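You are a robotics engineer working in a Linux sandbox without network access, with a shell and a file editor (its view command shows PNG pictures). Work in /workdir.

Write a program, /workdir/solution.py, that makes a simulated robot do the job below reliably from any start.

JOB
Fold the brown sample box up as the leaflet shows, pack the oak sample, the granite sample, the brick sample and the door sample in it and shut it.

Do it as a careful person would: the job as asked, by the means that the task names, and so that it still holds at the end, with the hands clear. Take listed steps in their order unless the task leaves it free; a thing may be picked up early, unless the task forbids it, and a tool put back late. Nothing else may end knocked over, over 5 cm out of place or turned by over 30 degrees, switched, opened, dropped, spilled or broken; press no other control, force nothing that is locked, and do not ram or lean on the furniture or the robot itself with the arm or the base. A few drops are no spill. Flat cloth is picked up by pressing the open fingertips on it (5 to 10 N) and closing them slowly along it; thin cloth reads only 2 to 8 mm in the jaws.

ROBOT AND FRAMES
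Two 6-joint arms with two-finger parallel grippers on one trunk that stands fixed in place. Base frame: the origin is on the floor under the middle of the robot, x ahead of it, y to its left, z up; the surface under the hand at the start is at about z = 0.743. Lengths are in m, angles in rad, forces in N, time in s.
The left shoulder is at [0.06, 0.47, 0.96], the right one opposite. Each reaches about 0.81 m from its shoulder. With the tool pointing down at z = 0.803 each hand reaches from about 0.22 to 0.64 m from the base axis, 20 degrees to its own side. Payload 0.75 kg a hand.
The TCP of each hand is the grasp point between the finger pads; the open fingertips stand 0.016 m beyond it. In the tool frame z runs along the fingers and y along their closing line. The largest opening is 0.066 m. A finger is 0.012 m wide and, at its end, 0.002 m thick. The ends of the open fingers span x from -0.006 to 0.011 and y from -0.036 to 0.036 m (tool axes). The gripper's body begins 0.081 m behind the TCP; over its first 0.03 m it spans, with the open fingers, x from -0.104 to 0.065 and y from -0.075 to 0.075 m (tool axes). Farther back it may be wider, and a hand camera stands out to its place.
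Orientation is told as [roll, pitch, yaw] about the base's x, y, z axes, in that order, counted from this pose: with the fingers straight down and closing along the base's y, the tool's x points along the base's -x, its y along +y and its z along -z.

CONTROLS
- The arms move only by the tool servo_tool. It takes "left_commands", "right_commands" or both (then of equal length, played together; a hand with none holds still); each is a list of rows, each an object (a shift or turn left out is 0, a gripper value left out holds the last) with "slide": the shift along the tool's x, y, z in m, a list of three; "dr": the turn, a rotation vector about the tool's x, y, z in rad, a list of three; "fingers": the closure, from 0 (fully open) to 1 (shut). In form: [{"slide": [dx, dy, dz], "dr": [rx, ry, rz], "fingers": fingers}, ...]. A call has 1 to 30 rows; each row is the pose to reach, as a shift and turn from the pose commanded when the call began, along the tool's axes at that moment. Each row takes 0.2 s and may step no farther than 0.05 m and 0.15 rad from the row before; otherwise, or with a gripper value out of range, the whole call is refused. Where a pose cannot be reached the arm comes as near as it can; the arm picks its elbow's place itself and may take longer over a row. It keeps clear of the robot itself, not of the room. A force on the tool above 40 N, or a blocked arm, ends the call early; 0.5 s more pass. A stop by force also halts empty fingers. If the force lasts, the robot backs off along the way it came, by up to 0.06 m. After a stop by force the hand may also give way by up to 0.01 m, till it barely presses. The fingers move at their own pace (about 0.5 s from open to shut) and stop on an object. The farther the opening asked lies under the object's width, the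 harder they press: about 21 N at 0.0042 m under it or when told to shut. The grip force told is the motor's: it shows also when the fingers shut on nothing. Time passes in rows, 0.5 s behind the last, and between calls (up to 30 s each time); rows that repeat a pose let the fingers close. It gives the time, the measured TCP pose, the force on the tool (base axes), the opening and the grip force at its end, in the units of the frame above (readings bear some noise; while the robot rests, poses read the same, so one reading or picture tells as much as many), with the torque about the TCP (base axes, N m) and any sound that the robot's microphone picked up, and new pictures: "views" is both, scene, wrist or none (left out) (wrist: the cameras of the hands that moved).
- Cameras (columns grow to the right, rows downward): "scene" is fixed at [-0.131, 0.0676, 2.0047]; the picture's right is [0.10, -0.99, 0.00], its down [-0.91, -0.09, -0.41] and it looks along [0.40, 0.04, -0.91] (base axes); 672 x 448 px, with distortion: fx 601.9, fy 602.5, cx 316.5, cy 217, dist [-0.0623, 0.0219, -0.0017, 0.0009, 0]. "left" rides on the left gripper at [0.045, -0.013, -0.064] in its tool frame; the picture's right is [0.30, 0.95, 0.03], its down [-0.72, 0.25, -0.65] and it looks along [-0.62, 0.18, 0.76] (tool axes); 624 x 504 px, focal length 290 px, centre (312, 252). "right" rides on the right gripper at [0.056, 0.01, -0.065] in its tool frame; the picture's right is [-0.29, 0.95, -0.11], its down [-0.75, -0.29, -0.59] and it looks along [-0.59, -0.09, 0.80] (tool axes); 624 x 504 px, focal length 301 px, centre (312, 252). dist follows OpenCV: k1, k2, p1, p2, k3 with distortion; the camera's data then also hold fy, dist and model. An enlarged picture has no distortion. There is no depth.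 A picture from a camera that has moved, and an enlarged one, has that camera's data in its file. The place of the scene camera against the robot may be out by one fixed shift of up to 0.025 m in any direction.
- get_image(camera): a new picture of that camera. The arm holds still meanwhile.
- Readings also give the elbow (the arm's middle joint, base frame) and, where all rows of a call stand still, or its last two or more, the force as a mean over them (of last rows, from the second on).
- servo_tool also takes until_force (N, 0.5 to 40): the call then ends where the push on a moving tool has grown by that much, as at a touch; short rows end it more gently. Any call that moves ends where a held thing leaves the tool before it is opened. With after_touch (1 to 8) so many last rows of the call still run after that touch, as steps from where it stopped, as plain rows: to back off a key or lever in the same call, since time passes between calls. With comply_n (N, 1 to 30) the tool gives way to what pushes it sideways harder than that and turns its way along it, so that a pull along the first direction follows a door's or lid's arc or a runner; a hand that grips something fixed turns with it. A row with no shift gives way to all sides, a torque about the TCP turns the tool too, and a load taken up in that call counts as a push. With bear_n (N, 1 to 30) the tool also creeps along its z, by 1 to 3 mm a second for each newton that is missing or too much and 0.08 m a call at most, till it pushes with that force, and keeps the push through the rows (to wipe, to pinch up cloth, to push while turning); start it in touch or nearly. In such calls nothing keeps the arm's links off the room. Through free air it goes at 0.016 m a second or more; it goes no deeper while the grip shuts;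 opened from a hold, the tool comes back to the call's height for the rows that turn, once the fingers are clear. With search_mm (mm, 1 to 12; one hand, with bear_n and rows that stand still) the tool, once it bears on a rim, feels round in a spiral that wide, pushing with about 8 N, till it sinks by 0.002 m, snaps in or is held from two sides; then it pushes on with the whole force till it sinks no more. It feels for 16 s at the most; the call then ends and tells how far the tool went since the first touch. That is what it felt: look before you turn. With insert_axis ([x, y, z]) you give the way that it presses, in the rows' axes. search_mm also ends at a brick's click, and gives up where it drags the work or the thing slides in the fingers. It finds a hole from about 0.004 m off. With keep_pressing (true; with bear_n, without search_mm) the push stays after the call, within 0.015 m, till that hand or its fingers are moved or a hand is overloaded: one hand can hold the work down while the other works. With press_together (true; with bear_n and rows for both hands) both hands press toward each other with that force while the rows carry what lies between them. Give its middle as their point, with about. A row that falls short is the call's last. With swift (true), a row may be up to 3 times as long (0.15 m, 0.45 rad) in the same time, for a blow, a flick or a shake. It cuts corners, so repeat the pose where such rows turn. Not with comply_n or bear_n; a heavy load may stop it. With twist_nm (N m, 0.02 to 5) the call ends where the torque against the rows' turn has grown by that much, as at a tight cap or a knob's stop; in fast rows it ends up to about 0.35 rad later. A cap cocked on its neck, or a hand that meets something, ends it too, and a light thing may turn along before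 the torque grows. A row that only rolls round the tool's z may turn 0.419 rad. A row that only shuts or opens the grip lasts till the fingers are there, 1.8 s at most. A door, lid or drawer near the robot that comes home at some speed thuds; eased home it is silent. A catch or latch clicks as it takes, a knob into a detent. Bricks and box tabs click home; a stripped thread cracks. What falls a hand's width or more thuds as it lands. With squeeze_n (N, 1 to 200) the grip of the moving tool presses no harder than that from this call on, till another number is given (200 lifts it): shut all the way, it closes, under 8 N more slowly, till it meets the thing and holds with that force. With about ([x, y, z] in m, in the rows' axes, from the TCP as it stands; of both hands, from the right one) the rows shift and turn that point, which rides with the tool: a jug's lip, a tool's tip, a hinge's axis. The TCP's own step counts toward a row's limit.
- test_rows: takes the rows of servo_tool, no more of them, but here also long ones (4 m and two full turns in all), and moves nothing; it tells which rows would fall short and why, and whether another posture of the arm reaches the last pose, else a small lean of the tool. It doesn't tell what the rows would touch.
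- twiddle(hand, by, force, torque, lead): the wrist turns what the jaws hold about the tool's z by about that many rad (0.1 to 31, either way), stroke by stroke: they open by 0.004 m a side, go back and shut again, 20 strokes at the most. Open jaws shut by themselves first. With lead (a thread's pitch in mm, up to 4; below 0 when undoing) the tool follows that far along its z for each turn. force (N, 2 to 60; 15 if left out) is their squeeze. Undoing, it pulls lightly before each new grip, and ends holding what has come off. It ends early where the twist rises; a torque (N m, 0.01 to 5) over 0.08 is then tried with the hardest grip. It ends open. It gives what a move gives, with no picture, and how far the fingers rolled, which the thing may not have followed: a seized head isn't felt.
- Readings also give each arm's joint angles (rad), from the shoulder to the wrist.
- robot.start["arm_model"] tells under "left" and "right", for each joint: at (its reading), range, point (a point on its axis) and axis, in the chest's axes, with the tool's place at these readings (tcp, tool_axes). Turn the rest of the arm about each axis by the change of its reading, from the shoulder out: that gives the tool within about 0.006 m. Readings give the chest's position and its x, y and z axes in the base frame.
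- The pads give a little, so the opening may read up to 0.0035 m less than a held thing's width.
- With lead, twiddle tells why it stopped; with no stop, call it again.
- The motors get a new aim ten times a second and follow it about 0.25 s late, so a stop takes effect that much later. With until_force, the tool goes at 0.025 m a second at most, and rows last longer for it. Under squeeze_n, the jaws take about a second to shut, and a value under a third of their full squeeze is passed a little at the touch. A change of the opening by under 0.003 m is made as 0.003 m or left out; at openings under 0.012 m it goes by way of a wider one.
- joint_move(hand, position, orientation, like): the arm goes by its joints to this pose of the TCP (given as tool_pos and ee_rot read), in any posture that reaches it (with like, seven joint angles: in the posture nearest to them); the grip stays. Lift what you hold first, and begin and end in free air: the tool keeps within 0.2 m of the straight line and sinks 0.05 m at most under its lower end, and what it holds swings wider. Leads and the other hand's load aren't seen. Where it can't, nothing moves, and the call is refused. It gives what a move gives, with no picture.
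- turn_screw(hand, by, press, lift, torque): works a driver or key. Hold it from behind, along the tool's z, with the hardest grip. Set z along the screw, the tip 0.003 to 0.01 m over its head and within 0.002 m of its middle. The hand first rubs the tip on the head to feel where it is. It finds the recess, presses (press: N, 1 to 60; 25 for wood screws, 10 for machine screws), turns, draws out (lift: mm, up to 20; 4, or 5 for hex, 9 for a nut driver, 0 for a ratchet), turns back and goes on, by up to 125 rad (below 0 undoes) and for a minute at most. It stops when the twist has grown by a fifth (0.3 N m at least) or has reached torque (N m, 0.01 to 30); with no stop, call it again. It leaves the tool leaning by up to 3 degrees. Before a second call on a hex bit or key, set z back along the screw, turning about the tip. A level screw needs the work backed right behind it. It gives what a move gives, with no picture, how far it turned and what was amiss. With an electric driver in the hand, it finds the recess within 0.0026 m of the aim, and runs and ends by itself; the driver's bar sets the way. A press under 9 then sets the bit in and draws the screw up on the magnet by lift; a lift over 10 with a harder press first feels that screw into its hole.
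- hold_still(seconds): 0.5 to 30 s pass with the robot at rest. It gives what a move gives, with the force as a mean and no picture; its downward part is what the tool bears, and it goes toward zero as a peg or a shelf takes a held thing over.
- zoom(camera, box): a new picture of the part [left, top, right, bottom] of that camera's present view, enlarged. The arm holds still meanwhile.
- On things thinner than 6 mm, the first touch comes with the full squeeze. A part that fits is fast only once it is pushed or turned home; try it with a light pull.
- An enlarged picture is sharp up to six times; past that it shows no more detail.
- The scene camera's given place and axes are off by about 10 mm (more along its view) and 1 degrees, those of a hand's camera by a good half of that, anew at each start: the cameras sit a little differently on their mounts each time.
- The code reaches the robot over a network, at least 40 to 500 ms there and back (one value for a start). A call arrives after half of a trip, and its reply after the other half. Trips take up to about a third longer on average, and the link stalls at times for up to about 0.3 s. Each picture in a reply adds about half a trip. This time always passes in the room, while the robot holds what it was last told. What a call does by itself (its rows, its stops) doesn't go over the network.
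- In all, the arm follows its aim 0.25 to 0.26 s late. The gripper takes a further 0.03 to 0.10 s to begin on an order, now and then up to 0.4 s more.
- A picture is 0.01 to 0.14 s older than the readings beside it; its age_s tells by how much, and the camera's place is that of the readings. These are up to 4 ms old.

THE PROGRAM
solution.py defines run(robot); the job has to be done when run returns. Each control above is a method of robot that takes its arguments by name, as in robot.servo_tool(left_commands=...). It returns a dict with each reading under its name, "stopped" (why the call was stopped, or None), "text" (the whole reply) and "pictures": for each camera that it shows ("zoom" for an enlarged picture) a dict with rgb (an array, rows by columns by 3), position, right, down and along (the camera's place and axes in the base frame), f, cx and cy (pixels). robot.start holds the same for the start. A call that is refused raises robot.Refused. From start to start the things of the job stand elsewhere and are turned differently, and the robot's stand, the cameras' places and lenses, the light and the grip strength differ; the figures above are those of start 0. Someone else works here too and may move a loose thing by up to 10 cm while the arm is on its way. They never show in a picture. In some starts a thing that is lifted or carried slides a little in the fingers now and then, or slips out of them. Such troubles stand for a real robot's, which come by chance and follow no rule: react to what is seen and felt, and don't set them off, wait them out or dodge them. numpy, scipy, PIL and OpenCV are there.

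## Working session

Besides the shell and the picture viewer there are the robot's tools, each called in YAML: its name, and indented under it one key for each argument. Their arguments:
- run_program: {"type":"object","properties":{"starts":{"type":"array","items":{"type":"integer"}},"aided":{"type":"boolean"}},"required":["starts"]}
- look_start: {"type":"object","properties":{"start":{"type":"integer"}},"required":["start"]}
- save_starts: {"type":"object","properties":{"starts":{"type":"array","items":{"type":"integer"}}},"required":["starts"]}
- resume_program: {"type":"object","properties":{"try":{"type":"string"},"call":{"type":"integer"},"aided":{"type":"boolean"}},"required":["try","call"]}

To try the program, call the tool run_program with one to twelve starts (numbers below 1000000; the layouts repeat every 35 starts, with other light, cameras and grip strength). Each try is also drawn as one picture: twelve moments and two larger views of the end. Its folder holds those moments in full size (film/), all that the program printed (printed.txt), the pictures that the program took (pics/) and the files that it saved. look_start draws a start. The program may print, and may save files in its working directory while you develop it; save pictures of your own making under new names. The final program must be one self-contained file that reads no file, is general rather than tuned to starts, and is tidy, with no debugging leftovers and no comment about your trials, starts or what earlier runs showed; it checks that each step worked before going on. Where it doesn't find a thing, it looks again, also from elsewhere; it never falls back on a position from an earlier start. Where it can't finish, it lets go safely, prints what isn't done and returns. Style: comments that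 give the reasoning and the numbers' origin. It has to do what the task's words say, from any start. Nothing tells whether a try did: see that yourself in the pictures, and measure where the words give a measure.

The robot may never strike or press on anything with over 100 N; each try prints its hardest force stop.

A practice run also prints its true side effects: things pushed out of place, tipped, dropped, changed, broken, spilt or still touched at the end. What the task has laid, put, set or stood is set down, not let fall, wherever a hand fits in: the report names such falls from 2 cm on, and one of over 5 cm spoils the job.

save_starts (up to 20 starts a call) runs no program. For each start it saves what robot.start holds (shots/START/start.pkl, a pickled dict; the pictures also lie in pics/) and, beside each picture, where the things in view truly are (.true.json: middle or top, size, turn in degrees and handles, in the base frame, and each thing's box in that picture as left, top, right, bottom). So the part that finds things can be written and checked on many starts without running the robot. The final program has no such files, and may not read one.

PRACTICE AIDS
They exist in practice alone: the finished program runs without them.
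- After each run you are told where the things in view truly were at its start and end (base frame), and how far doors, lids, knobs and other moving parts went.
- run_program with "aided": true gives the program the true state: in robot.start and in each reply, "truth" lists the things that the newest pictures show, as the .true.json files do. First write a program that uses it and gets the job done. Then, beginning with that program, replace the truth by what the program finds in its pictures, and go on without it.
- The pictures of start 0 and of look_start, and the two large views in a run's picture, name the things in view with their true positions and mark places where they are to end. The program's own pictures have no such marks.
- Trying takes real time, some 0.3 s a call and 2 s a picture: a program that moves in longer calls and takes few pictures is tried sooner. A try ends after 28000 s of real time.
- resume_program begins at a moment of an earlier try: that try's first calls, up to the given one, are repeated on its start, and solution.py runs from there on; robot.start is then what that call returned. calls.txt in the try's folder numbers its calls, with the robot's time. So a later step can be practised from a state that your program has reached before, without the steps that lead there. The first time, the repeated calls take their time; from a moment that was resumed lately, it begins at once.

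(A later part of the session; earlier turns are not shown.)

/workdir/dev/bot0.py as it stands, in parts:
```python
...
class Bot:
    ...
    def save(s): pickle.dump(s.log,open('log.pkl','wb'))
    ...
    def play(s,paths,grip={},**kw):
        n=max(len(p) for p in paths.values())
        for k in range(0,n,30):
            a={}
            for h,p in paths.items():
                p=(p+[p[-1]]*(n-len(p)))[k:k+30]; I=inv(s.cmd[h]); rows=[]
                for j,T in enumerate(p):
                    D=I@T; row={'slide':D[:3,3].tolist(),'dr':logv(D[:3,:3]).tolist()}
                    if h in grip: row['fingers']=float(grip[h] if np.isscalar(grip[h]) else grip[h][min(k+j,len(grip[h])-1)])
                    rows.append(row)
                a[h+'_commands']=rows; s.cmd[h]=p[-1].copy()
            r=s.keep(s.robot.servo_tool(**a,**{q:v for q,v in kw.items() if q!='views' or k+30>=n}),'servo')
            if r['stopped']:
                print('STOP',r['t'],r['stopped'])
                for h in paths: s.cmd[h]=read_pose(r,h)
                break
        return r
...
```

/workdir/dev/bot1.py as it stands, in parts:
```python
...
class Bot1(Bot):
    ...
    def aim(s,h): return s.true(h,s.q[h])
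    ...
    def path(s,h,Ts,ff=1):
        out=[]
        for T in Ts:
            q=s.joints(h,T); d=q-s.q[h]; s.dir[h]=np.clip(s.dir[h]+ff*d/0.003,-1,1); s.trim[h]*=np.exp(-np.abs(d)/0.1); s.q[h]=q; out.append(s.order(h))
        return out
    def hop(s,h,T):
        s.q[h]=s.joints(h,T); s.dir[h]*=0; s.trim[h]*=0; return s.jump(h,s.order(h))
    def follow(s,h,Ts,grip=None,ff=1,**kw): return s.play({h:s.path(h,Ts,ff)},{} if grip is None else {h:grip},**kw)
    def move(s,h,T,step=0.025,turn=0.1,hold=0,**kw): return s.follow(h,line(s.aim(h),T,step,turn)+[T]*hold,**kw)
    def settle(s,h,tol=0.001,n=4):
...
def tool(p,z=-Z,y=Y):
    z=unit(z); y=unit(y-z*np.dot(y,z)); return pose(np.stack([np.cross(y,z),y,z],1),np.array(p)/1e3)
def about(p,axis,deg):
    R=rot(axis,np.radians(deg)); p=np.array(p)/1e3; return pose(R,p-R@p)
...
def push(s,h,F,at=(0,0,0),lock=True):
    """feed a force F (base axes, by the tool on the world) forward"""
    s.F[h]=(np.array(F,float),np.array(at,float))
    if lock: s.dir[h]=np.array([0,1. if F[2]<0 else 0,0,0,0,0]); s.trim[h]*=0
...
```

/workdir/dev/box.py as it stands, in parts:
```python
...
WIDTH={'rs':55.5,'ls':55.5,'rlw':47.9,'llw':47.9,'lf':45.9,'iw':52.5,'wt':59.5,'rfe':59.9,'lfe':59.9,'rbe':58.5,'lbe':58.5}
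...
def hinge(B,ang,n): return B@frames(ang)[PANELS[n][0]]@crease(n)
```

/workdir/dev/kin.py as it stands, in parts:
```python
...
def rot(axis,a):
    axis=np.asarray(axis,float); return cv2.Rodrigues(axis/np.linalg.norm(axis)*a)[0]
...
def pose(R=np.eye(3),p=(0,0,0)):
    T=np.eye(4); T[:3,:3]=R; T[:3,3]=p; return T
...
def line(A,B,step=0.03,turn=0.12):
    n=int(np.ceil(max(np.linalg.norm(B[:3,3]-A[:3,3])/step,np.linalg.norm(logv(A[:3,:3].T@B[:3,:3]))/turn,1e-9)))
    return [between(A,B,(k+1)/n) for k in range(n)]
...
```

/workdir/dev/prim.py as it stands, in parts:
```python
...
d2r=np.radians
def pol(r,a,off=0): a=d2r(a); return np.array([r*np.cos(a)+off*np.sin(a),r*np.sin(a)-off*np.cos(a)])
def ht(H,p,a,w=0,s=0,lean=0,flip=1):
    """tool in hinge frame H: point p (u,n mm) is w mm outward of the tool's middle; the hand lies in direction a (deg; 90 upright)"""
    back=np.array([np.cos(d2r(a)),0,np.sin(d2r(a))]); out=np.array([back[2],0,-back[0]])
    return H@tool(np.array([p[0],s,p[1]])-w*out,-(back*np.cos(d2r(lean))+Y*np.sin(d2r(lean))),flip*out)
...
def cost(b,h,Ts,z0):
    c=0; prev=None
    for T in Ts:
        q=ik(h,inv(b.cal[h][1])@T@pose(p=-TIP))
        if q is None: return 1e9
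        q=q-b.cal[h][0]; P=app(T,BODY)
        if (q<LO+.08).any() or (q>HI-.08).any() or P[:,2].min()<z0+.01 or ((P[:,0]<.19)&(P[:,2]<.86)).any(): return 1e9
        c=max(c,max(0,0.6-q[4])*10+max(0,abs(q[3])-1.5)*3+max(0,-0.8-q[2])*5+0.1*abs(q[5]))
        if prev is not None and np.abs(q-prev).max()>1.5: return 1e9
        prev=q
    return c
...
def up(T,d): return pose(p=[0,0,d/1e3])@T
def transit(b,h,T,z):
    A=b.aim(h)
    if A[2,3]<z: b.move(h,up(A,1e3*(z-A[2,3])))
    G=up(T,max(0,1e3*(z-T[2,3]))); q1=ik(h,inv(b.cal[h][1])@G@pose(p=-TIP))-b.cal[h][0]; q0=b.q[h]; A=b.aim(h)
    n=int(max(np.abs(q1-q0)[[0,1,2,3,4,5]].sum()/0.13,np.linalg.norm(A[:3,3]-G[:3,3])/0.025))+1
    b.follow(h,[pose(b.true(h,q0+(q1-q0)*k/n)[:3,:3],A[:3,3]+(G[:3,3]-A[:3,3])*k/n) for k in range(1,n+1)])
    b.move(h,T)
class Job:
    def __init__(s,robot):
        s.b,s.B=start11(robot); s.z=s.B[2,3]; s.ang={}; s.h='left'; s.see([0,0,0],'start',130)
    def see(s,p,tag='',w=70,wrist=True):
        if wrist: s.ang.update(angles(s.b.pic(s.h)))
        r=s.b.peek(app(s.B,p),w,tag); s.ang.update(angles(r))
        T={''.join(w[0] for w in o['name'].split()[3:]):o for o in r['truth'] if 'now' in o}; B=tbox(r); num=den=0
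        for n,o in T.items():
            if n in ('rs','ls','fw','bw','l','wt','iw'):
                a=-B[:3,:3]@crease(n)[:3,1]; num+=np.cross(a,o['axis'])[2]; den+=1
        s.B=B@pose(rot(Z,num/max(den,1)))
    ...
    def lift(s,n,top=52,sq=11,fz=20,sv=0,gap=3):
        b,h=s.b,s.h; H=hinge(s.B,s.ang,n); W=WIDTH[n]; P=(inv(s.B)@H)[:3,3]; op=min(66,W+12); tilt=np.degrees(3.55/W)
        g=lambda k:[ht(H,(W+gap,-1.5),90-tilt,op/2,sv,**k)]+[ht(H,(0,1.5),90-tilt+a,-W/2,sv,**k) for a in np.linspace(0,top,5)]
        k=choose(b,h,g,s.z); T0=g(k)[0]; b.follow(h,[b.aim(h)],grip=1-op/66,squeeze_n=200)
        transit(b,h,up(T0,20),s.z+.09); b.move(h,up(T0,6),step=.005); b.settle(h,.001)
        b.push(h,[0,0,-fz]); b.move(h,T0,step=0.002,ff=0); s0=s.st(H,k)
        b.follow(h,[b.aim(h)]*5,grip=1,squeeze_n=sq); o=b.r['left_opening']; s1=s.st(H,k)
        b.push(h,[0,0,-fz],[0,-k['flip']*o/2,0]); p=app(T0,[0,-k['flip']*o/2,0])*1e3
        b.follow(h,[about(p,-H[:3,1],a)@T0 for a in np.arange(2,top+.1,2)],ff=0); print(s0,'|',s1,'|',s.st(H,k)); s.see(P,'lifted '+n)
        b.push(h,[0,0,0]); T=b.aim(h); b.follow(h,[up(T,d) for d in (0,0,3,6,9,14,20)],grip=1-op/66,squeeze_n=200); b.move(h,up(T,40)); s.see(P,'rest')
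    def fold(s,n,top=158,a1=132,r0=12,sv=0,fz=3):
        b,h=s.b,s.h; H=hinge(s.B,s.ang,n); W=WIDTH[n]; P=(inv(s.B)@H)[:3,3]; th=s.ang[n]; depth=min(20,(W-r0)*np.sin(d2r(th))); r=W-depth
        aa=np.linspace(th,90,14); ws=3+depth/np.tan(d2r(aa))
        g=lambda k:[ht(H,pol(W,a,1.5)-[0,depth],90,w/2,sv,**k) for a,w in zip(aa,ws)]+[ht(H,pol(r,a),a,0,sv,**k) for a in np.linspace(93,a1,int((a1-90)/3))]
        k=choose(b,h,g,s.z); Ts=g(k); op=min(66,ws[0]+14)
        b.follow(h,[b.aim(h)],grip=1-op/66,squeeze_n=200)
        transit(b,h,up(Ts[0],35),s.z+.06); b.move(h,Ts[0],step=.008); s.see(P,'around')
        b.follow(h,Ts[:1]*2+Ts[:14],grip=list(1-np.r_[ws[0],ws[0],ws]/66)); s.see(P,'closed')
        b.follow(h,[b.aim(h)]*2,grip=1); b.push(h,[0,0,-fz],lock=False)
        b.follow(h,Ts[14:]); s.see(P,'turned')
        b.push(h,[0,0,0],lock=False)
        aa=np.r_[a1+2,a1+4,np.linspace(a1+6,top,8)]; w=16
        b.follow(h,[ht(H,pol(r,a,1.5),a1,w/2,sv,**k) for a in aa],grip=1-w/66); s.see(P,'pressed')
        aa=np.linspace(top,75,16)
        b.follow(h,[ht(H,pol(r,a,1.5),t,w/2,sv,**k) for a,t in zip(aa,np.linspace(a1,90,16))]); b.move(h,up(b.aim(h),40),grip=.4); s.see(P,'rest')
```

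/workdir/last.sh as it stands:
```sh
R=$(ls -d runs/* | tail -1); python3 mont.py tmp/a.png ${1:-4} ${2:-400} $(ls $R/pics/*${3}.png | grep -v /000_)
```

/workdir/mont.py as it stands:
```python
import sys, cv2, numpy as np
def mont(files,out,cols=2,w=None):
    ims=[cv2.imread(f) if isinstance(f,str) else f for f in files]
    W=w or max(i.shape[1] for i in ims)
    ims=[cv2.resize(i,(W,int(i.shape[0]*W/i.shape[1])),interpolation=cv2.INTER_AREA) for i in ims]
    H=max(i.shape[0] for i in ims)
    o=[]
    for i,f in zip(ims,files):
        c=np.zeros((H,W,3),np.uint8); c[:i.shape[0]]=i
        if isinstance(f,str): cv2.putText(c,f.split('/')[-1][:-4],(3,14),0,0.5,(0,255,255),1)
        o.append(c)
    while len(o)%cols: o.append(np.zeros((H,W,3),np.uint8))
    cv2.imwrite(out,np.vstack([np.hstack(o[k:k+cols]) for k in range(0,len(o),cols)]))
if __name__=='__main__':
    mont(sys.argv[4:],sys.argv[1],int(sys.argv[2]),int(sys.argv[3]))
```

View /workdir/tmp/a.png

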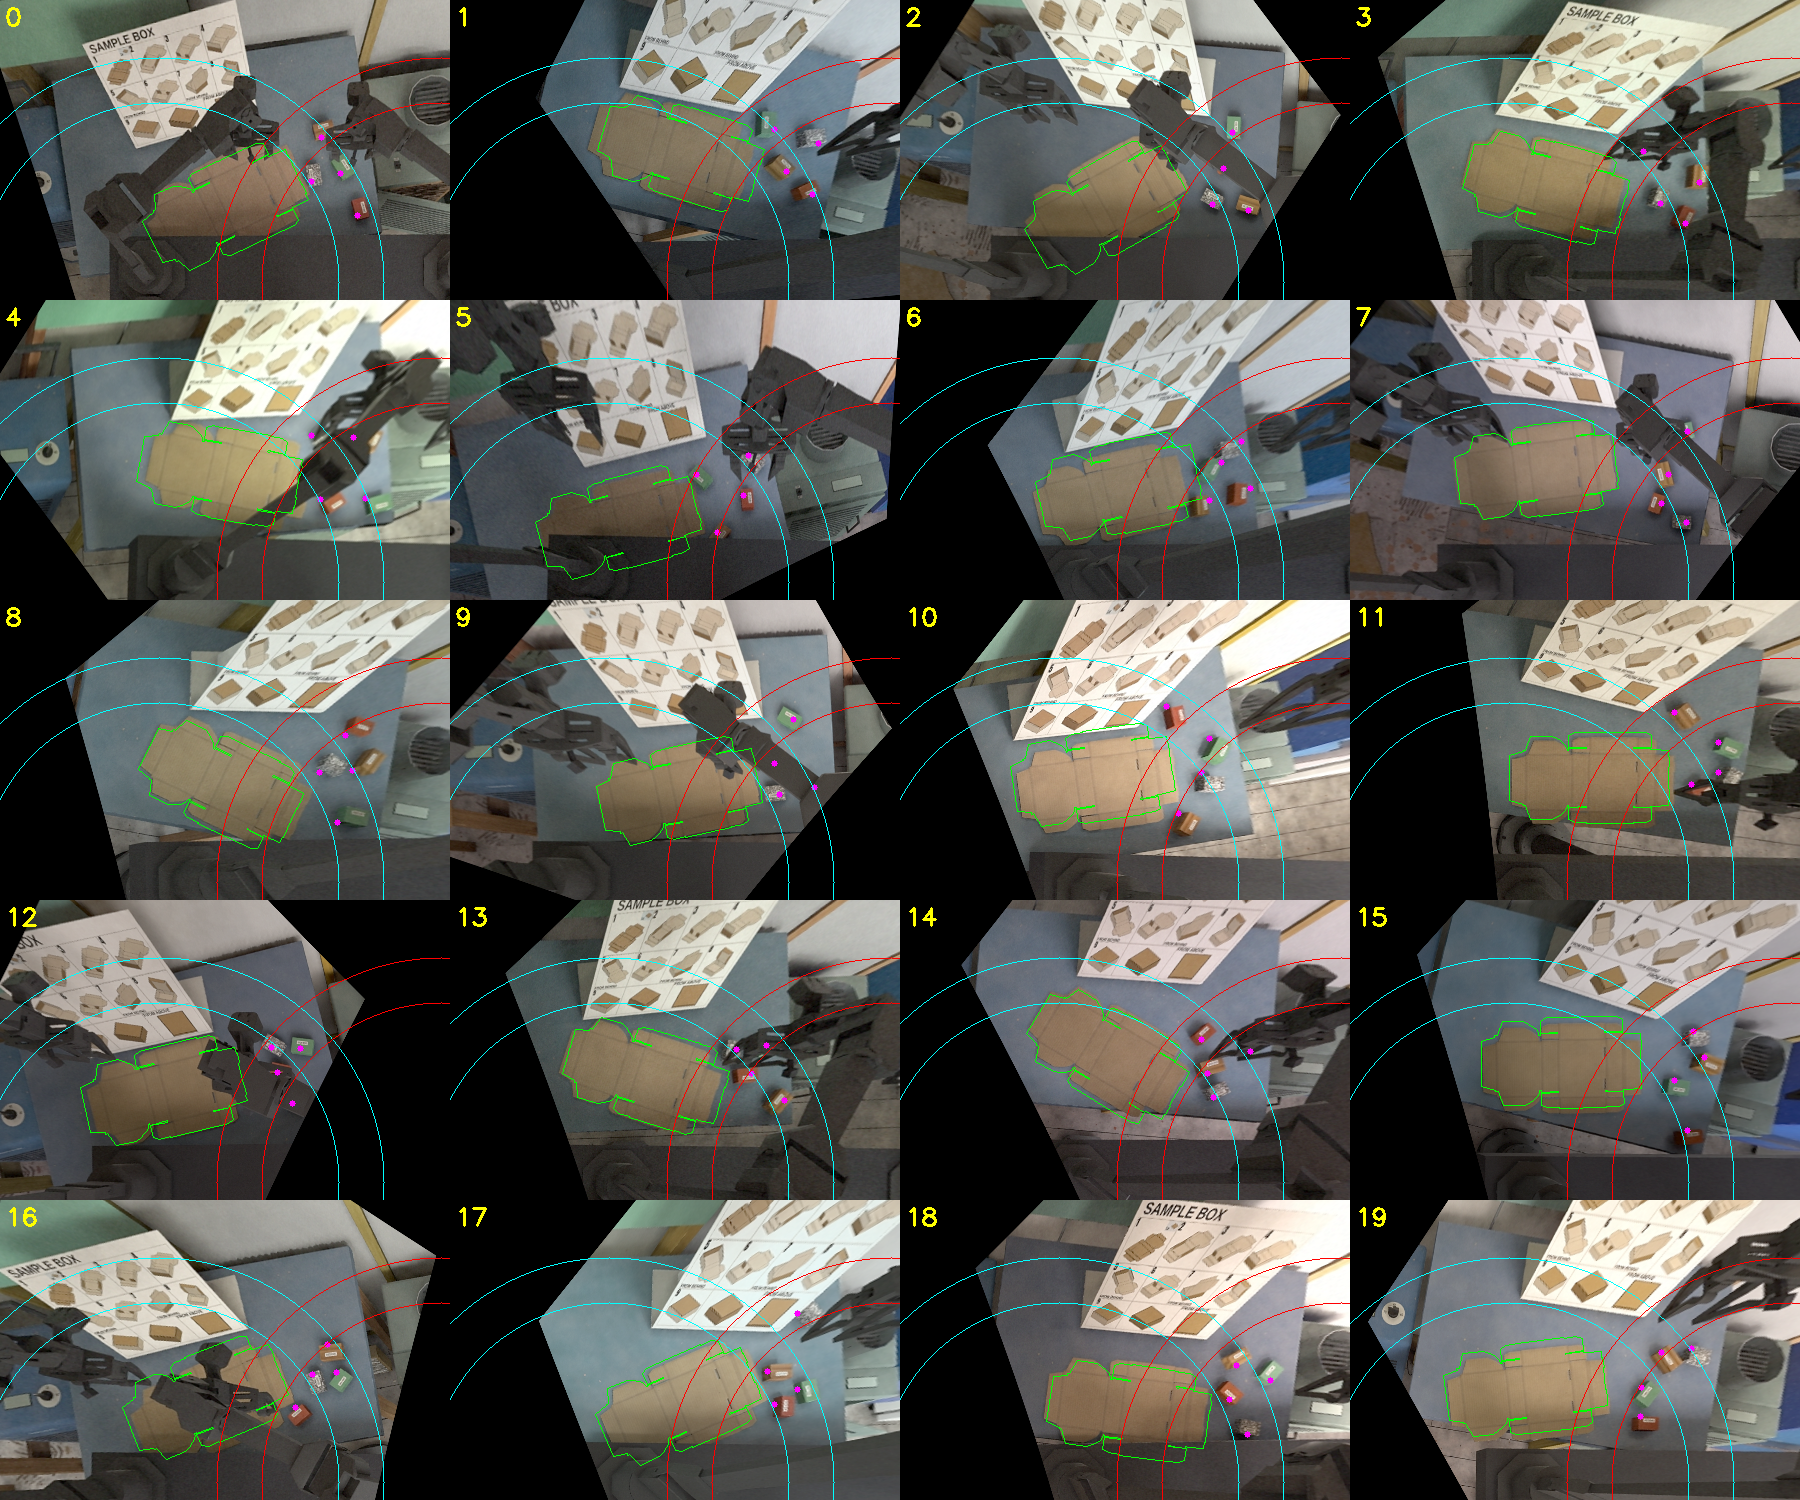

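```bash
cd /workdir && python3 - <<'E'
s=open('dev/bot0.py').read()
s=s.replace("""        n=max(len(p) for p in paths.values())
""","""        if len(paths)==1:
            (h,p),=paths.items(); P=[]; G=[]; A=s.cmd[h]
            for k,T in enumerate(p):
                l=line(A,T,kw.pop('vmax',0.045) if k==0 else .045,.14); P+=l; A=T
                if h in grip: G+=[grip[h] if np.isscalar(grip[h]) else grip[h][min(k,len(grip[h])-1)]]*len(l)
            paths={h:P}; grip={h:G} if G else {}
        n=max(len(p) for p in paths.values())
""")
open('dev/bot0.py','w').write(s)
s=open('dev/prim.py').read()
s=s.replace("b.move(h,T0,step=0.002,ff=0)","b.follow(h,[T0],ff=0,vmax=.007)")
s=s.replace("b.follow(h,[up(T,d) for d in (0,0,3,6,9,14,20)],grip=1-op/66,squeeze_n=200)","b.follow(h,[up(T,d) for d in (0,0,3,6,9,14,20)],grip=1-op/66,squeeze_n=200,vmax=.015)")
s=s.replace("s.h='left'; s.see(","s.h='left'\n        if s.b.r['t']<.5: s.b.hop('right',tool([330,-300,950])); s.b.hop('left',tool([380,200,900]))\n        s.see(")
s+='''    def drag(s,p,yaw,at=(0,0),fz=10):
        b,h=s.b,s.h; G=pose(rot(Z,d2r(yaw)),[*p,s.z]); L=tool([*at,3]); b.follow(h,[b.aim(h)],grip=0,squeeze_n=200)
        transit(b,h,up(s.B@L,8),s.z+.09); b.push(h,[0,0,-fz]); b.follow(h,[s.B@L],ff=0,vmax=.007); b.move(h,G@L,step=.012,turn=.06)
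        b.push(h,[0,0,0]); b.follow(h,[G@L,up(G@L,10),up(G@L,40)],vmax=.015); s.see([0,0,0],'dragged',130)
'''
open('dev/prim.py','w').write(s)
E
cat > solution.py <<'E'
import sys; sys.path.insert(0,'/workdir/dev')
from prim import *
def run(robot):
    j=Job(robot)
    try:
        j.drag((.40,.23),0)
        for n in ('rs','ls'):
            j.lift(n); j.fold(n)
    finally: j.b.save()
E
```

```text
(no output)
```

run_program:
  starts: [11]
  aided: true

```text
start 11: the program crashed; ended at 76 s after 51 calls; force stops 1, the hardest at 51 N; side effects: none; picture: runs/012_start11/film.png
truly, at the start (base frame, m): brown sample box middle [0.407, 0.134, 0.733], turned 0.0 degrees; oak sample middle [0.626, -0.083, 0.742], turned 39.0 degrees; brown sample box inside top [0.407, 0.135, 0.734], turned 0.0 degrees; granite sample middle [0.425, -0.229, 0.742], turned -29.0 degrees; brick sample middle [0.386, -0.139, 0.741], turned -52.0 degrees; door sample middle [0.524, -0.229, 0.74], turned -112.0 degrees; brown sample box back wall middle [0.406, 0.243, 0.733], turned to -0.0 degrees (shut 90.0, open 0.0); brown sample box left side middle [0.282, 0.133, 0.733], turned to 0.0 degrees (shut 90.0, open 0.0); brown sample box left back ear middle [0.282, 0.241, 0.733], turned to 0.0 degrees (shut 90.0, open 0.0); brown sample box front wall middle [0.407, 0.024, 0.733], turned to -0.0 degrees (shut 90.0, open 0.0); brown sample box right side middle [0.531, 0.134, 0.733], turned to 0.0 degrees (shut 90.0, open 0.0); brown sample box right back ear middle [0.53, 0.241, 0.733], turned to 0.0 degrees (shut 90.0, open 0.0); brown sample box wall top middle [0.407, -0.007, 0.733], turned to -0.0 degrees (shut 90.0, open 0.0); brown sample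 box left front ear middle [0.283, 0.026, 0.733], turned to -0.0 degrees (shut 90.0, open 0.0); brown sample box lid middle [0.406, 0.347, 0.733], turned to 0.0 degrees (shut 90.0, open 0.0); brown sample box right front ear middle [0.531, 0.026, 0.733], turned to -0.0 degrees (shut 90.0, open 0.0)
truly, at the end (base frame, m): brown sample box middle [0.382, 0.179, 0.733], turned 2.0 degrees; oak sample middle [0.626, -0.083, 0.742], turned 39.0 degrees; brown sample box inside top [0.382, 0.18, 0.734], turned 2.0 degrees; granite sample middle [0.425, -0.229, 0.742], turned -29.0 degrees; brick sample middle [0.386, -0.139, 0.741], turned -52.0 degrees; door sample middle [0.524, -0.229, 0.74], turned -112.0 degrees; brown sample box right side middle [0.492, 0.183, 0.757], turned to 61.4 degrees (shut 90.0, open 0.0); brown sample box right front ear middle [0.496, 0.076, 0.757], turned to -0.3 degrees (shut 90.0, open 0.0); brown sample box right back ear middle [0.487, 0.29, 0.757], turned to -0.1 degrees (shut 90.0, open 0.0); brown sample box front wall middle [0.387, 0.069, 0.733], turned to 0.0 degrees (shut 90.0, open 0.0); brown sample box back wall middle [0.378, 0.288, 0.733], turned to -0.0 degrees (shut 90.0, open 0.0); brown sample box wall top middle [0.388, 0.038, 0.733], turned to 0.9 degrees (shut 90.0, open 0.0); brown sample box inner wall middle [0.389, 0.008, 0.734], turned to 1.0 degrees (shut 90.0, open 0.0); brown sample box right lid wing middle [0.486, 0.4, 0.733], turned to 0.1 degrees (shut 90.0, open 0.0); brown sample box lid middle [0.373, 0.392, 0.733], turned to 0.0 degrees (shut 90.0, open 0.0); leaflet middle [0.785, 0.219, 0.864], turned -104.0 degrees
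truly, parts that move: brown sample box back wall turns from 90 (shut) to 0 (open) degrees: -0 at the start, -0.1 to 6.3 on the way, -0 at the end; brown sample box left side turns from 90 (shut) to 0 (open) degrees: 0 at the start, 0 to 1.6 on the way, 1 at the end; brown sample box left back ear turns from 90 (shut) to 0 (open) degrees: 0 at the start, 0 to 1.1 on the way, 1.1 at the end; brown sample box front wall turns from 90 (shut) to 0 (open) degrees: -0 at the start, -1.2 to 0.6 on the way, 0 at the end; brown sample box right side turns from 90 (shut) to 0 (open) degrees: 0 at the start, 0 to 131 on the way, 61.4 at the end; brown sample box right back ear turns from 90 (shut) to 0 (open) degrees: 0 at the start, -0.1 to 1.1 on the way, -0.1 at the end; brown sample box wall top turns from 90 (shut) to 0 (open) degrees: -0 at the start, -0.1 to 1.2 on the way, 0.9 at the end; brown sample box left front ear turns from 90 (shut) to 0 (open) degrees: -0 at the start, -0 to 0.7 on the way, 0.7 at the end
4 2.6 start [0.407, 0.134, 0.733] 0.0 0 {} ([4.8, -2.8, -0.4], 0.0661, 0.1)
12 12.2 dragged [0.404, 0.189, 0.733] 0.0 0 {} ([0.3, -0.1, -3.0], 0.0661, 0.1)
choose [  0.43 -10.     1.  ]
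in -7.7,1.6 out 56.6,0.9 op 64.4 | in 6.8,0.3 out 56.0,0.9 op 49.3 | in 3.0,3.3 out 36.4,42.5 op 49.3
26 42.5 lifted rs [0.405, 0.189, 0.733] 0.0 0 {'rs': 49.7} ([-5.6, 4.5, 30.6], 0.0493, 8.2)
STOP 43.8 stopped in row 2 (left hand): the force on the tool passed its limit at 51 N (the readings are from after the stop); the commanded pose is now the measured one
30 44.9 rest [0.406, 0.186, 0.77] 1.0 15 {'rs': 20.4, 'rbe': 1.1, 'fw': -1.2, 'bw': 6.3, 'l': 6.0} ([3.1, -2.5, -3.9], 0.0626, 0.4)
choose [  0.42 -10.     1.  ]
37 57.0 around [0.409, 0.174, 0.733] 5.0 0 {'rs': 20.1, 'rbe': 0.8, 'fw': 0.6, 'wt': 1.2, 'iw': 1.3} ([-2.7, 2.2, 0.9], 0.0577, 0.0)
40 62.0 closed [0.396, 0.177, 0.736] 4.0 2 {'rs': 72.4, 'rbe': 0.8, 'wt': 1.1, 'iw': 1.2, 'ls': 1.6} ([6.0, -4.6, -2.0], 0.0049, 13.5)
44 67.1 turned [0.408, 0.181, 0.733] 3.0 0 {'rs': 131.0, 'wt': 1.1, 'iw': 1.2, 'ls': 1.1, 'lfe': 0.7, 'lbe': 1.1} ([0.0, 1.0, 1.7], 0.0017, 32.9)
47 70.1 pressed [0.377, 0.18, 0.733] 3.0 0 {'rs': 114.9, 'wt': 1.0, 'iw': 1.1, 'ls': 1.0, 'lfe': 0.7} ([1.4, -0.5, 3.0], 0.0162, 1.6)
51 75.4 rest [0.382, 0.179, 0.733] 2.0 0 {'rs': 61.4, 'wt': 0.9, 'iw': 1.0} ([0.3, -0.5, -3.3], 0.0397, 0.0)
Traceback (most recent call last):
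  File "solution.py", line 8, in run
    j.lift(n); j.fold(n)
    ~~~~~~^^^
  File "/workdir/dev/prim.py", line 53, in lift
    k=choose(b,h,g,s.z); T0=g(k)[0]; b.follow(h,[b.aim(h)],grip=1-op/66,squeeze_n=200)
  File "/workdir/dev/prim.py", line 24, in choose
    assert o[0][0]<1e8
           ^^^^^^^^^^^
AssertionError
```

```bash
cd /workdir && sh last.sh 4 400
```

```text
(no output)
```

View /workdir/tmp/a.png

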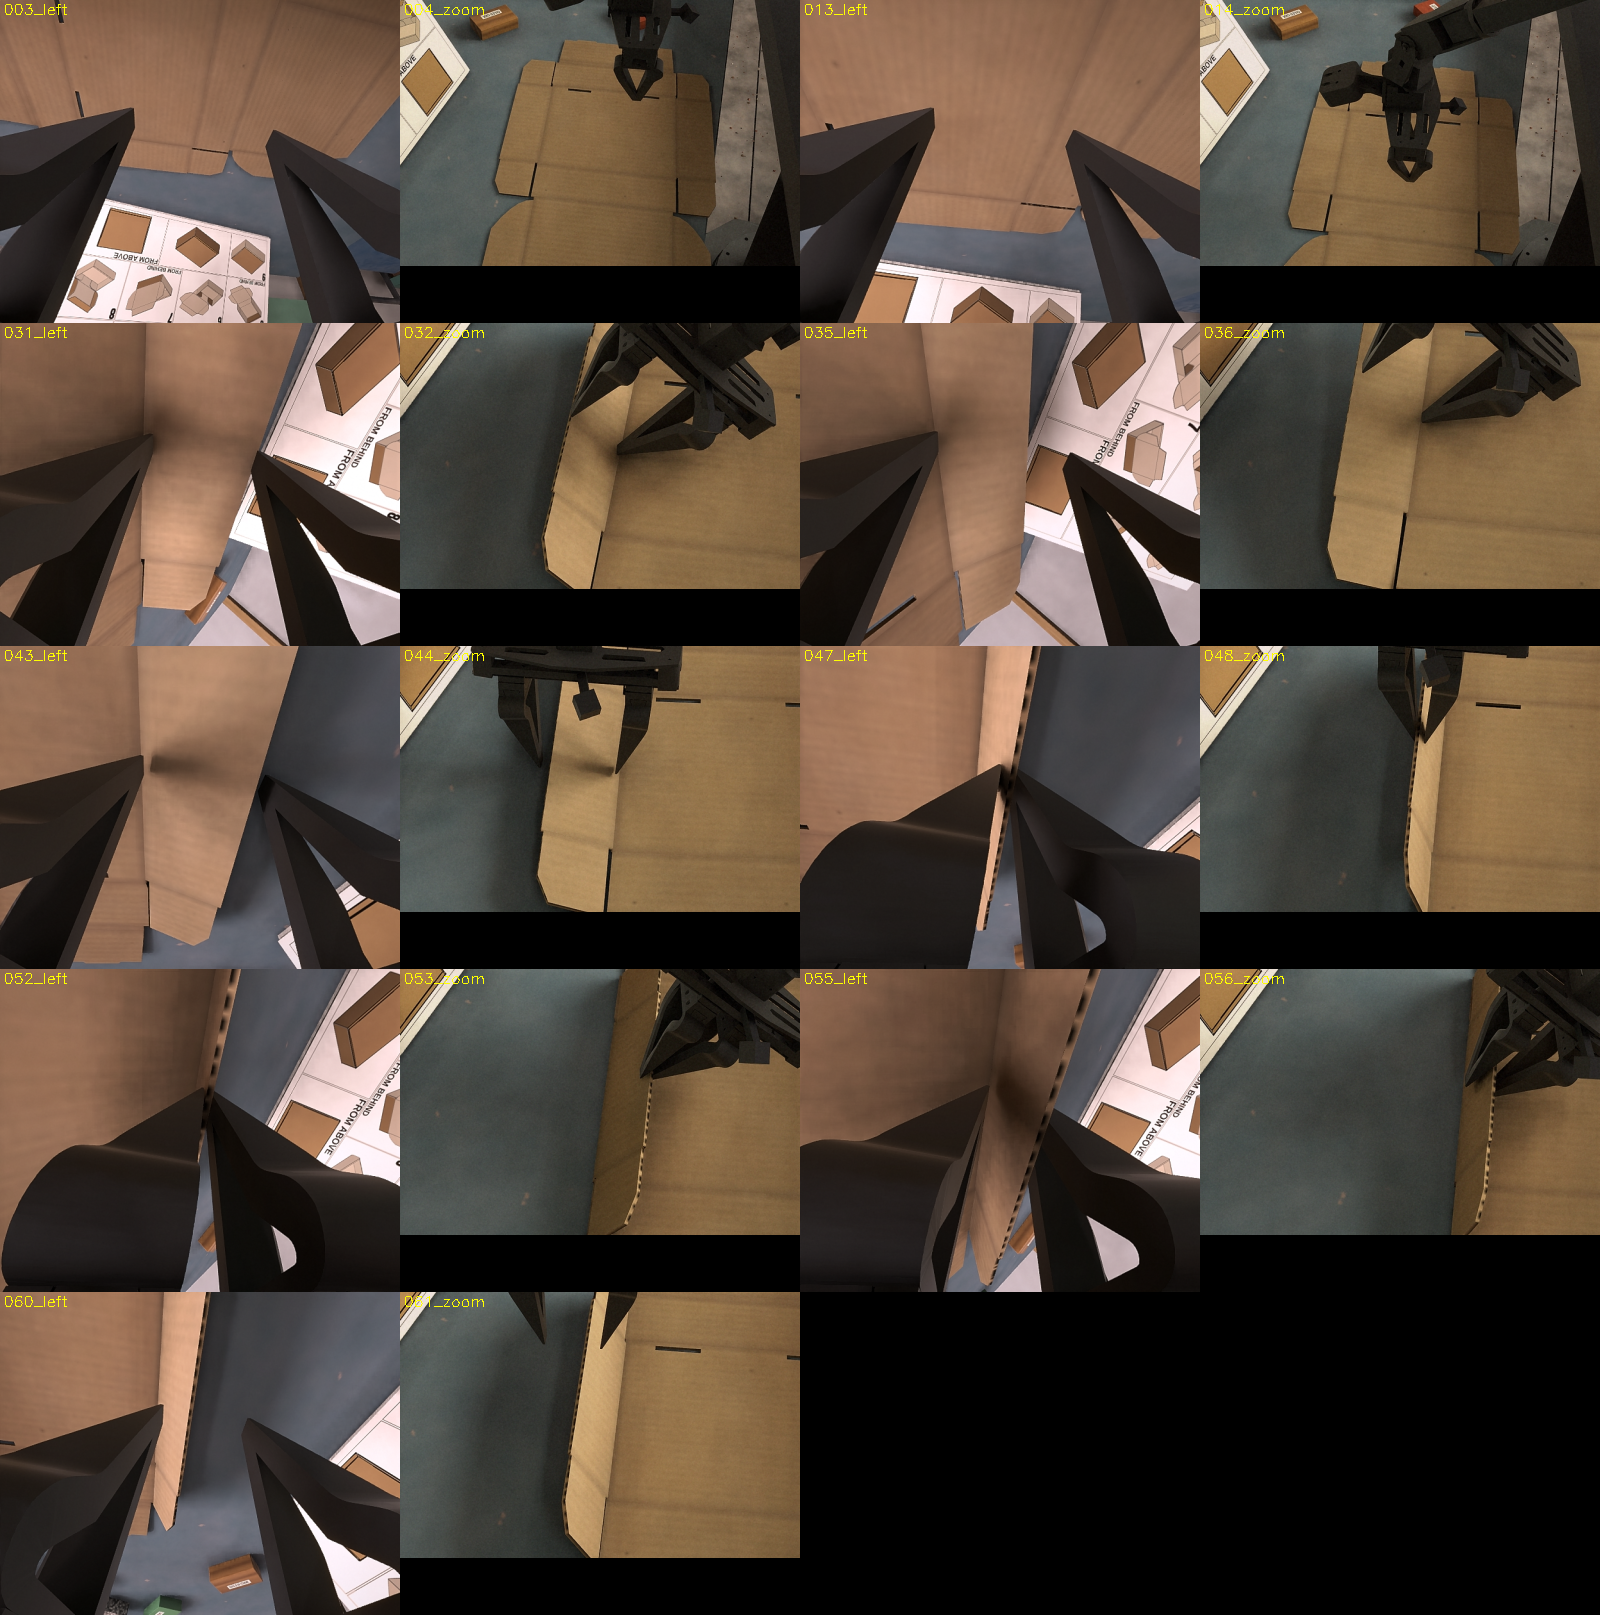

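```bash
cd /workdir && tail -4 runs/012_start11/calls.txt | cut -c1-150; cat > solution.py <<'E'
import sys; sys.path.insert(0,'/workdir/dev')
from prim import *
def over(s,n,top,a1=142,depth=10,hold=0):
    b,h=s.b,s.h; H=hinge(s.B,s.ang,n); W=WIDTH[n]; P=(inv(s.B)@H)[:3,3]; th=s.ang[n]; r=W-depth; k=dict(lean=0,flip=1)
    T=lambda a:ht(H,pol(r,a),np.clip(a,80,a1),0,0,**k)
    transit(b,h,up(T(th),25),s.z+.06); b.move(h,T(th),step=.008); b.settle(h,.0015); b.follow(h,[b.aim(h)]*4,grip=1,squeeze_n=10)
    b.push(h,[0,0,-2],lock=False); b.follow(h,[T(a) for a in np.linspace(th,top,24)]+[T(top)]*hold); s.see(P,'turned',wrist=False)
    b.follow(h,[T(a) for a in np.linspace(top,top*.5,20)]); b.push(h,[0,0,0],lock=False); b.follow(h,[b.aim(h)]*3,grip=.5); b.move(h,up(b.aim(h),30)); s.see(P,'rest',wrist=False)
def run(robot):
    j=Job(robot)
    try:
        for top,hold in ((131,0),(131,30),(145,0),(155,0),(165,0),(175,0)): over(j,'rs',top,hold=hold,a1=140 if top<160 else 135)
    finally: j.b.save()
E
```

```text
48 74.3 s servo_tool
49 75.4 s servo_tool
50 75.5 s get_image
51 75.7 s zoom
```

resume_program:
  try: "012_start11"
  call: 60
  aided: true

```text
refused: call: 1 to 51 in that try
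```

resume_program:
  try: "012_start11"
  call: 50
  aided: true

```text
start 11: the program ran to its end; ended at 215 s after 78 calls; force stops 1, the hardest at 51 N; side effects: none; picture: runs/013_start11/film.png
truly, at the start (base frame, m): brown sample box middle [0.407, 0.134, 0.733], turned 0.0 degrees; oak sample middle [0.626, -0.083, 0.742], turned 39.0 degrees; brown sample box inside top [0.407, 0.135, 0.734], turned 0.0 degrees; granite sample middle [0.425, -0.229, 0.742], turned -29.0 degrees; brick sample middle [0.386, -0.139, 0.741], turned -52.0 degrees; door sample middle [0.524, -0.229, 0.74], turned -112.0 degrees; brown sample box back wall middle [0.406, 0.243, 0.733], turned to -0.0 degrees (shut 90.0, open 0.0); brown sample box left side middle [0.282, 0.133, 0.733], turned to 0.0 degrees (shut 90.0, open 0.0); brown sample box left back ear middle [0.282, 0.241, 0.733], turned to 0.0 degrees (shut 90.0, open 0.0); brown sample box front wall middle [0.407, 0.024, 0.733], turned to -0.0 degrees (shut 90.0, open 0.0); brown sample box right side middle [0.531, 0.134, 0.733], turned to 0.0 degrees (shut 90.0, open 0.0); brown sample box right back ear middle [0.53, 0.241, 0.733], turned to 0.0 degrees (shut 90.0, open 0.0); brown sample box wall top middle [0.407, -0.007, 0.733], turned to -0.0 degrees (shut 90.0, open 0.0); brown sample box left front ear middle [0.283, 0.026, 0.733], turned to -0.0 degrees (shut 90.0, open 0.0); brown sample box lid middle [0.406, 0.347, 0.733], turned to 0.0 degrees (shut 90.0, open 0.0); brown sample box right front ear middle [0.531, 0.026, 0.733], turned to -0.0 degrees (shut 90.0, open 0.0)
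truly, at the end (base frame, m): brown sample box middle [0.424, 0.171, 0.733], turned 7.0 degrees; oak sample middle [0.626, -0.083, 0.742], turned 39.0 degrees; brown sample box inside top [0.424, 0.172, 0.734], turned 7.0 degrees; granite sample middle [0.425, -0.229, 0.742], turned -29.0 degrees; brick sample middle [0.386, -0.139, 0.741], turned -52.0 degrees; door sample middle [0.524, -0.229, 0.74], turned -112.0 degrees; brown sample box right side middle [0.524, 0.182, 0.76], turned to 82.5 degrees (shut 90.0, open 0.0); brown sample box right front ear middle [0.537, 0.075, 0.76], turned to -1.3 degrees (shut 90.0, open 0.0); brown sample box right back ear middle [0.512, 0.289, 0.76], turned to -1.3 degrees (shut 90.0, open 0.0); brown sample box front wall middle [0.437, 0.062, 0.733], turned to 0.4 degrees (shut 90.0, open 0.0); brown sample box back wall middle [0.412, 0.279, 0.733], turned to -0.0 degrees (shut 90.0, open 0.0); brown sample box wall top middle [0.44, 0.031, 0.733], turned to 0.6 degrees (shut 90.0, open 0.0); brown sample box inner wall middle [0.444, 0.001, 0.734], turned to 0.8 degrees (shut 90.0, open 0.0); brown sample box right lid wing middle [0.512, 0.399, 0.733], turned to 0.1 degrees (shut 90.0, open 0.0); brown sample box left side middle [0.301, 0.157, 0.733], turned to 0.8 degrees (shut 90.0, open 0.0); brown sample box lid middle [0.4, 0.383, 0.733], turned to 0.0 degrees (shut 90.0, open 0.0)
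truly, parts that move: brown sample box back wall turns from 90 (shut) to 0 (open) degrees: -0 at the start, -1 to 6.3 on the way, -0 at the end; brown sample box left side turns from 90 (shut) to 0 (open) degrees: 0 at the start, 0 to 1.6 on the way, 0.8 at the end; brown sample box left back ear turns from 90 (shut) to 0 (open) degrees: 0 at the start, 0 to 1.1 on the way, 0.8 at the end; brown sample box front wall turns from 90 (shut) to 0 (open) degrees: -0 at the start, -1.2 to 0.6 on the way, 0.4 at the end; brown sample box right side turns from 90 (shut) to 0 (open) degrees: 0 at the start, 0 to 140.9 on the way, 82.5 at the end; brown sample box right back ear turns from 90 (shut) to 0 (open) degrees: 0 at the start, -7.7 to 1.1 on the way, -1.3 at the end; brown sample box wall top turns from 90 (shut) to 0 (open) degrees: -0 at the start, -0.1 to 1.2 on the way, 0.6 at the end; brown sample box left front ear turns from 90 (shut) to 0 (open) degrees: -0 at the start, -0 to 0.7 on the way, 0.6 at the end
2 75.5 start [0.382, 0.179, 0.733] 2.0 0 {'rs': 61.4, 'wt': 0.9, 'iw': 1.0} ([0.9, -0.6, -2.8], 0.0397, 0.1)
9 90.0 turned [0.377, 0.175, 0.735] 3.0 1 {'rs': 124.2, 'wt': 0.9, 'iw': 1.0, 'ls': 0.9, 'lbe': 0.9, 'lfe': 0.6} ([0.2, -0.2, 1.7], 0.0029, 10.3)
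13 97.2 rest [0.395, 0.175, 0.733] 3.0 0 {'rs': 67.9, 'wt': 0.8, 'iw': 1.0, 'ls': 0.9} ([4.5, -2.7, -1.8], 0.0333, 0.1)
settle 3 [ 0.7 -0.4 -3.5]
24 120.5 turned [0.391, 0.171, 0.734] 3.0 1 {'rs': 125.0, 'wt': 0.8, 'iw': 1.0, 'ls': 0.9, 'lbe': 0.9, 'lfe': 0.6} ([-0.3, 0.0, 1.0], 0.0029, 10.2)
28 127.6 rest [0.408, 0.171, 0.733] 4.0 0 {'rs': 71.4, 'wt': 0.8, 'iw': 0.9, 'ls': 0.9} ([0.7, -0.3, -3.0], 0.0336, 0.0)
35 140.8 turned [0.404, 0.169, 0.733] 5.0 0 {'rs': 135.7, 'rfe': -1.1, 'rbe': -1.2, 'wt': 0.8, 'iw': 0.9, 'ls': 0.9, 'lfe': 0.6, 'lbe': 0.8} ([0.2, 0.7, 4.1], 0.0029, 11.9)
39 147.9 rest [0.416, 0.171, 0.733] 5.0 0 {'rs': 76.4, 'rfe': -1.3, 'rbe': -1.3, 'wt': 0.8, 'iw': 0.9, 'ls': 0.9} ([1.0, -1.0, -2.7], 0.0333, 0.1)
46 161.0 turned [0.412, 0.169, 0.733] 6.0 0 {'rs': 138.4, 'rfe': -3.9, 'rbe': -3.9, 'wt': 0.8, 'ls': 0.9, 'iw': 0.9, 'lfe': 0.6, 'lbe': 0.8} ([-1.3, 2.8, 9.1], 0.0026, 11.6)
50 168.1 rest [0.421, 0.171, 0.733] 5.0 0 {'rs': 78.6, 'rfe': -1.2, 'rbe': -1.2, 'wt': 0.7, 'iw': 0.9, 'ls': 0.9} ([0.6, -1.0, -3.3], 0.0333, 0.1)
60 184.1 turned [0.417, 0.17, 0.733] 6.0 0 {'rs': 139.1, 'rfe': -4.7, 'rbe': -4.8, 'wt': 0.7, 'iw': 0.9, 'ls': 0.9, 'lfe': 0.6, 'lbe': 0.8} ([-3.1, 3.7, 16.3], 0.0026, 12.6)
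64 191.2 rest [0.423, 0.172, 0.733] 6.0 0 {'rs': 81.0, 'rfe': -1.3, 'rbe': -1.3, 'wt': 0.7, 'iw': 0.8, 'ls': 0.8} ([0.5, -0.3, -1.5], 0.0333, 0.0)
74 207.3 turned [0.421, 0.166, 0.733] 7.0 0 {'rs': 140.9, 'rbe': -7.7, 'rfe': -7.6, 'wt': 0.7, 'ls': 0.8, 'iw': 0.8, 'lbe': 0.8, 'lfe': 0.6} ([-1.2, 3.7, 19.0], 0.0029, 10.5)
78 214.4 rest [0.424, 0.171, 0.733] 7.0 0 {'rs': 82.5, 'rfe': -1.3, 'rbe': -1.3, 'wt': 0.6, 'iw': 0.8, 'ls': 0.8} ([-0.1, -1.0, -2.1], 0.0333, 0.2)
```

```bash
cd /workdir && python3 - <<'E'
s=open('dev/prim.py').read()
s=s.replace(",squeeze_n=200",",squeeze_n=11")
a=s.index("        b.push(h,[0,0,0]); T=b.aim(h); b.follow(h,[up(T,d) for d in (0,0,3"); b=s.index("    def fold(")
s=s[:a]+"""        b.follow(h,[b.aim(h)]*8+[about(p,-H[:3,1],a)@T0 for a in np.linspace(top,(top-16)*.66+4,8)],ff=0); b.follow(h,[b.aim(h)]*2,grip=1-op/66)
        b.push(h,[0,0,0]); T=b.aim(h); b.follow(h,[up(T,d) for d in (0,8,20,40)],vmax=.015); s.see(P,'rest')
"""+s[b:]
a=s.index("        b.follow(h,Ts[14:])"); b=s.index("    def drag(")
s=s[:a]+"""        b.follow(h,Ts[14:]+Ts[-1:]*10); s.see(P,'turned')
        if top>a1:
            w=13; T=lambda a:ht(H,pol(r,a,1.5),min(a1,max(a,90)),w/2,sv,**k)
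            b.follow(h,[T(a1+4)]*3,grip=1-w/66); s.see(P,'opened')
            for a in range(a1+10,top+1,10): b.follow(h,[T(a-5),T(a)]); s.see(P,'pressed',wrist=False)
            b.push(h,[0,0,0],lock=False); b.follow(h,[T(a) for a in np.linspace(top,70,18)])
        else: b.follow(h,Ts[:13:-1]+[ht(H,pol(r,80),85,0,sv,**k)]); b.push(h,[0,0,0],lock=False)
        b.follow(h,[b.aim(h)]*2,grip=.4); b.move(h,up(b.aim(h),40)); s.see(P,'rest')
"""+s[b:]
s=s.replace("P[:,0]<.19)&(P[:,2]<.86)","P[:,0]<.175)&(P[:,2]<.84)")
open('dev/prim.py','w').write(s)
E
cat > solution.py <<'E'
import sys; sys.path.insert(0,'/workdir/dev')
from prim import *
def run(robot):
    j=Job(robot)
    try:
        j.lift('rlw'); j.fold('rlw',top=170,a1=138)
        j.lift('ls'); j.fold('ls',top=170,a1=138)
    finally: j.b.save()
E
```

```text
(no output)
```

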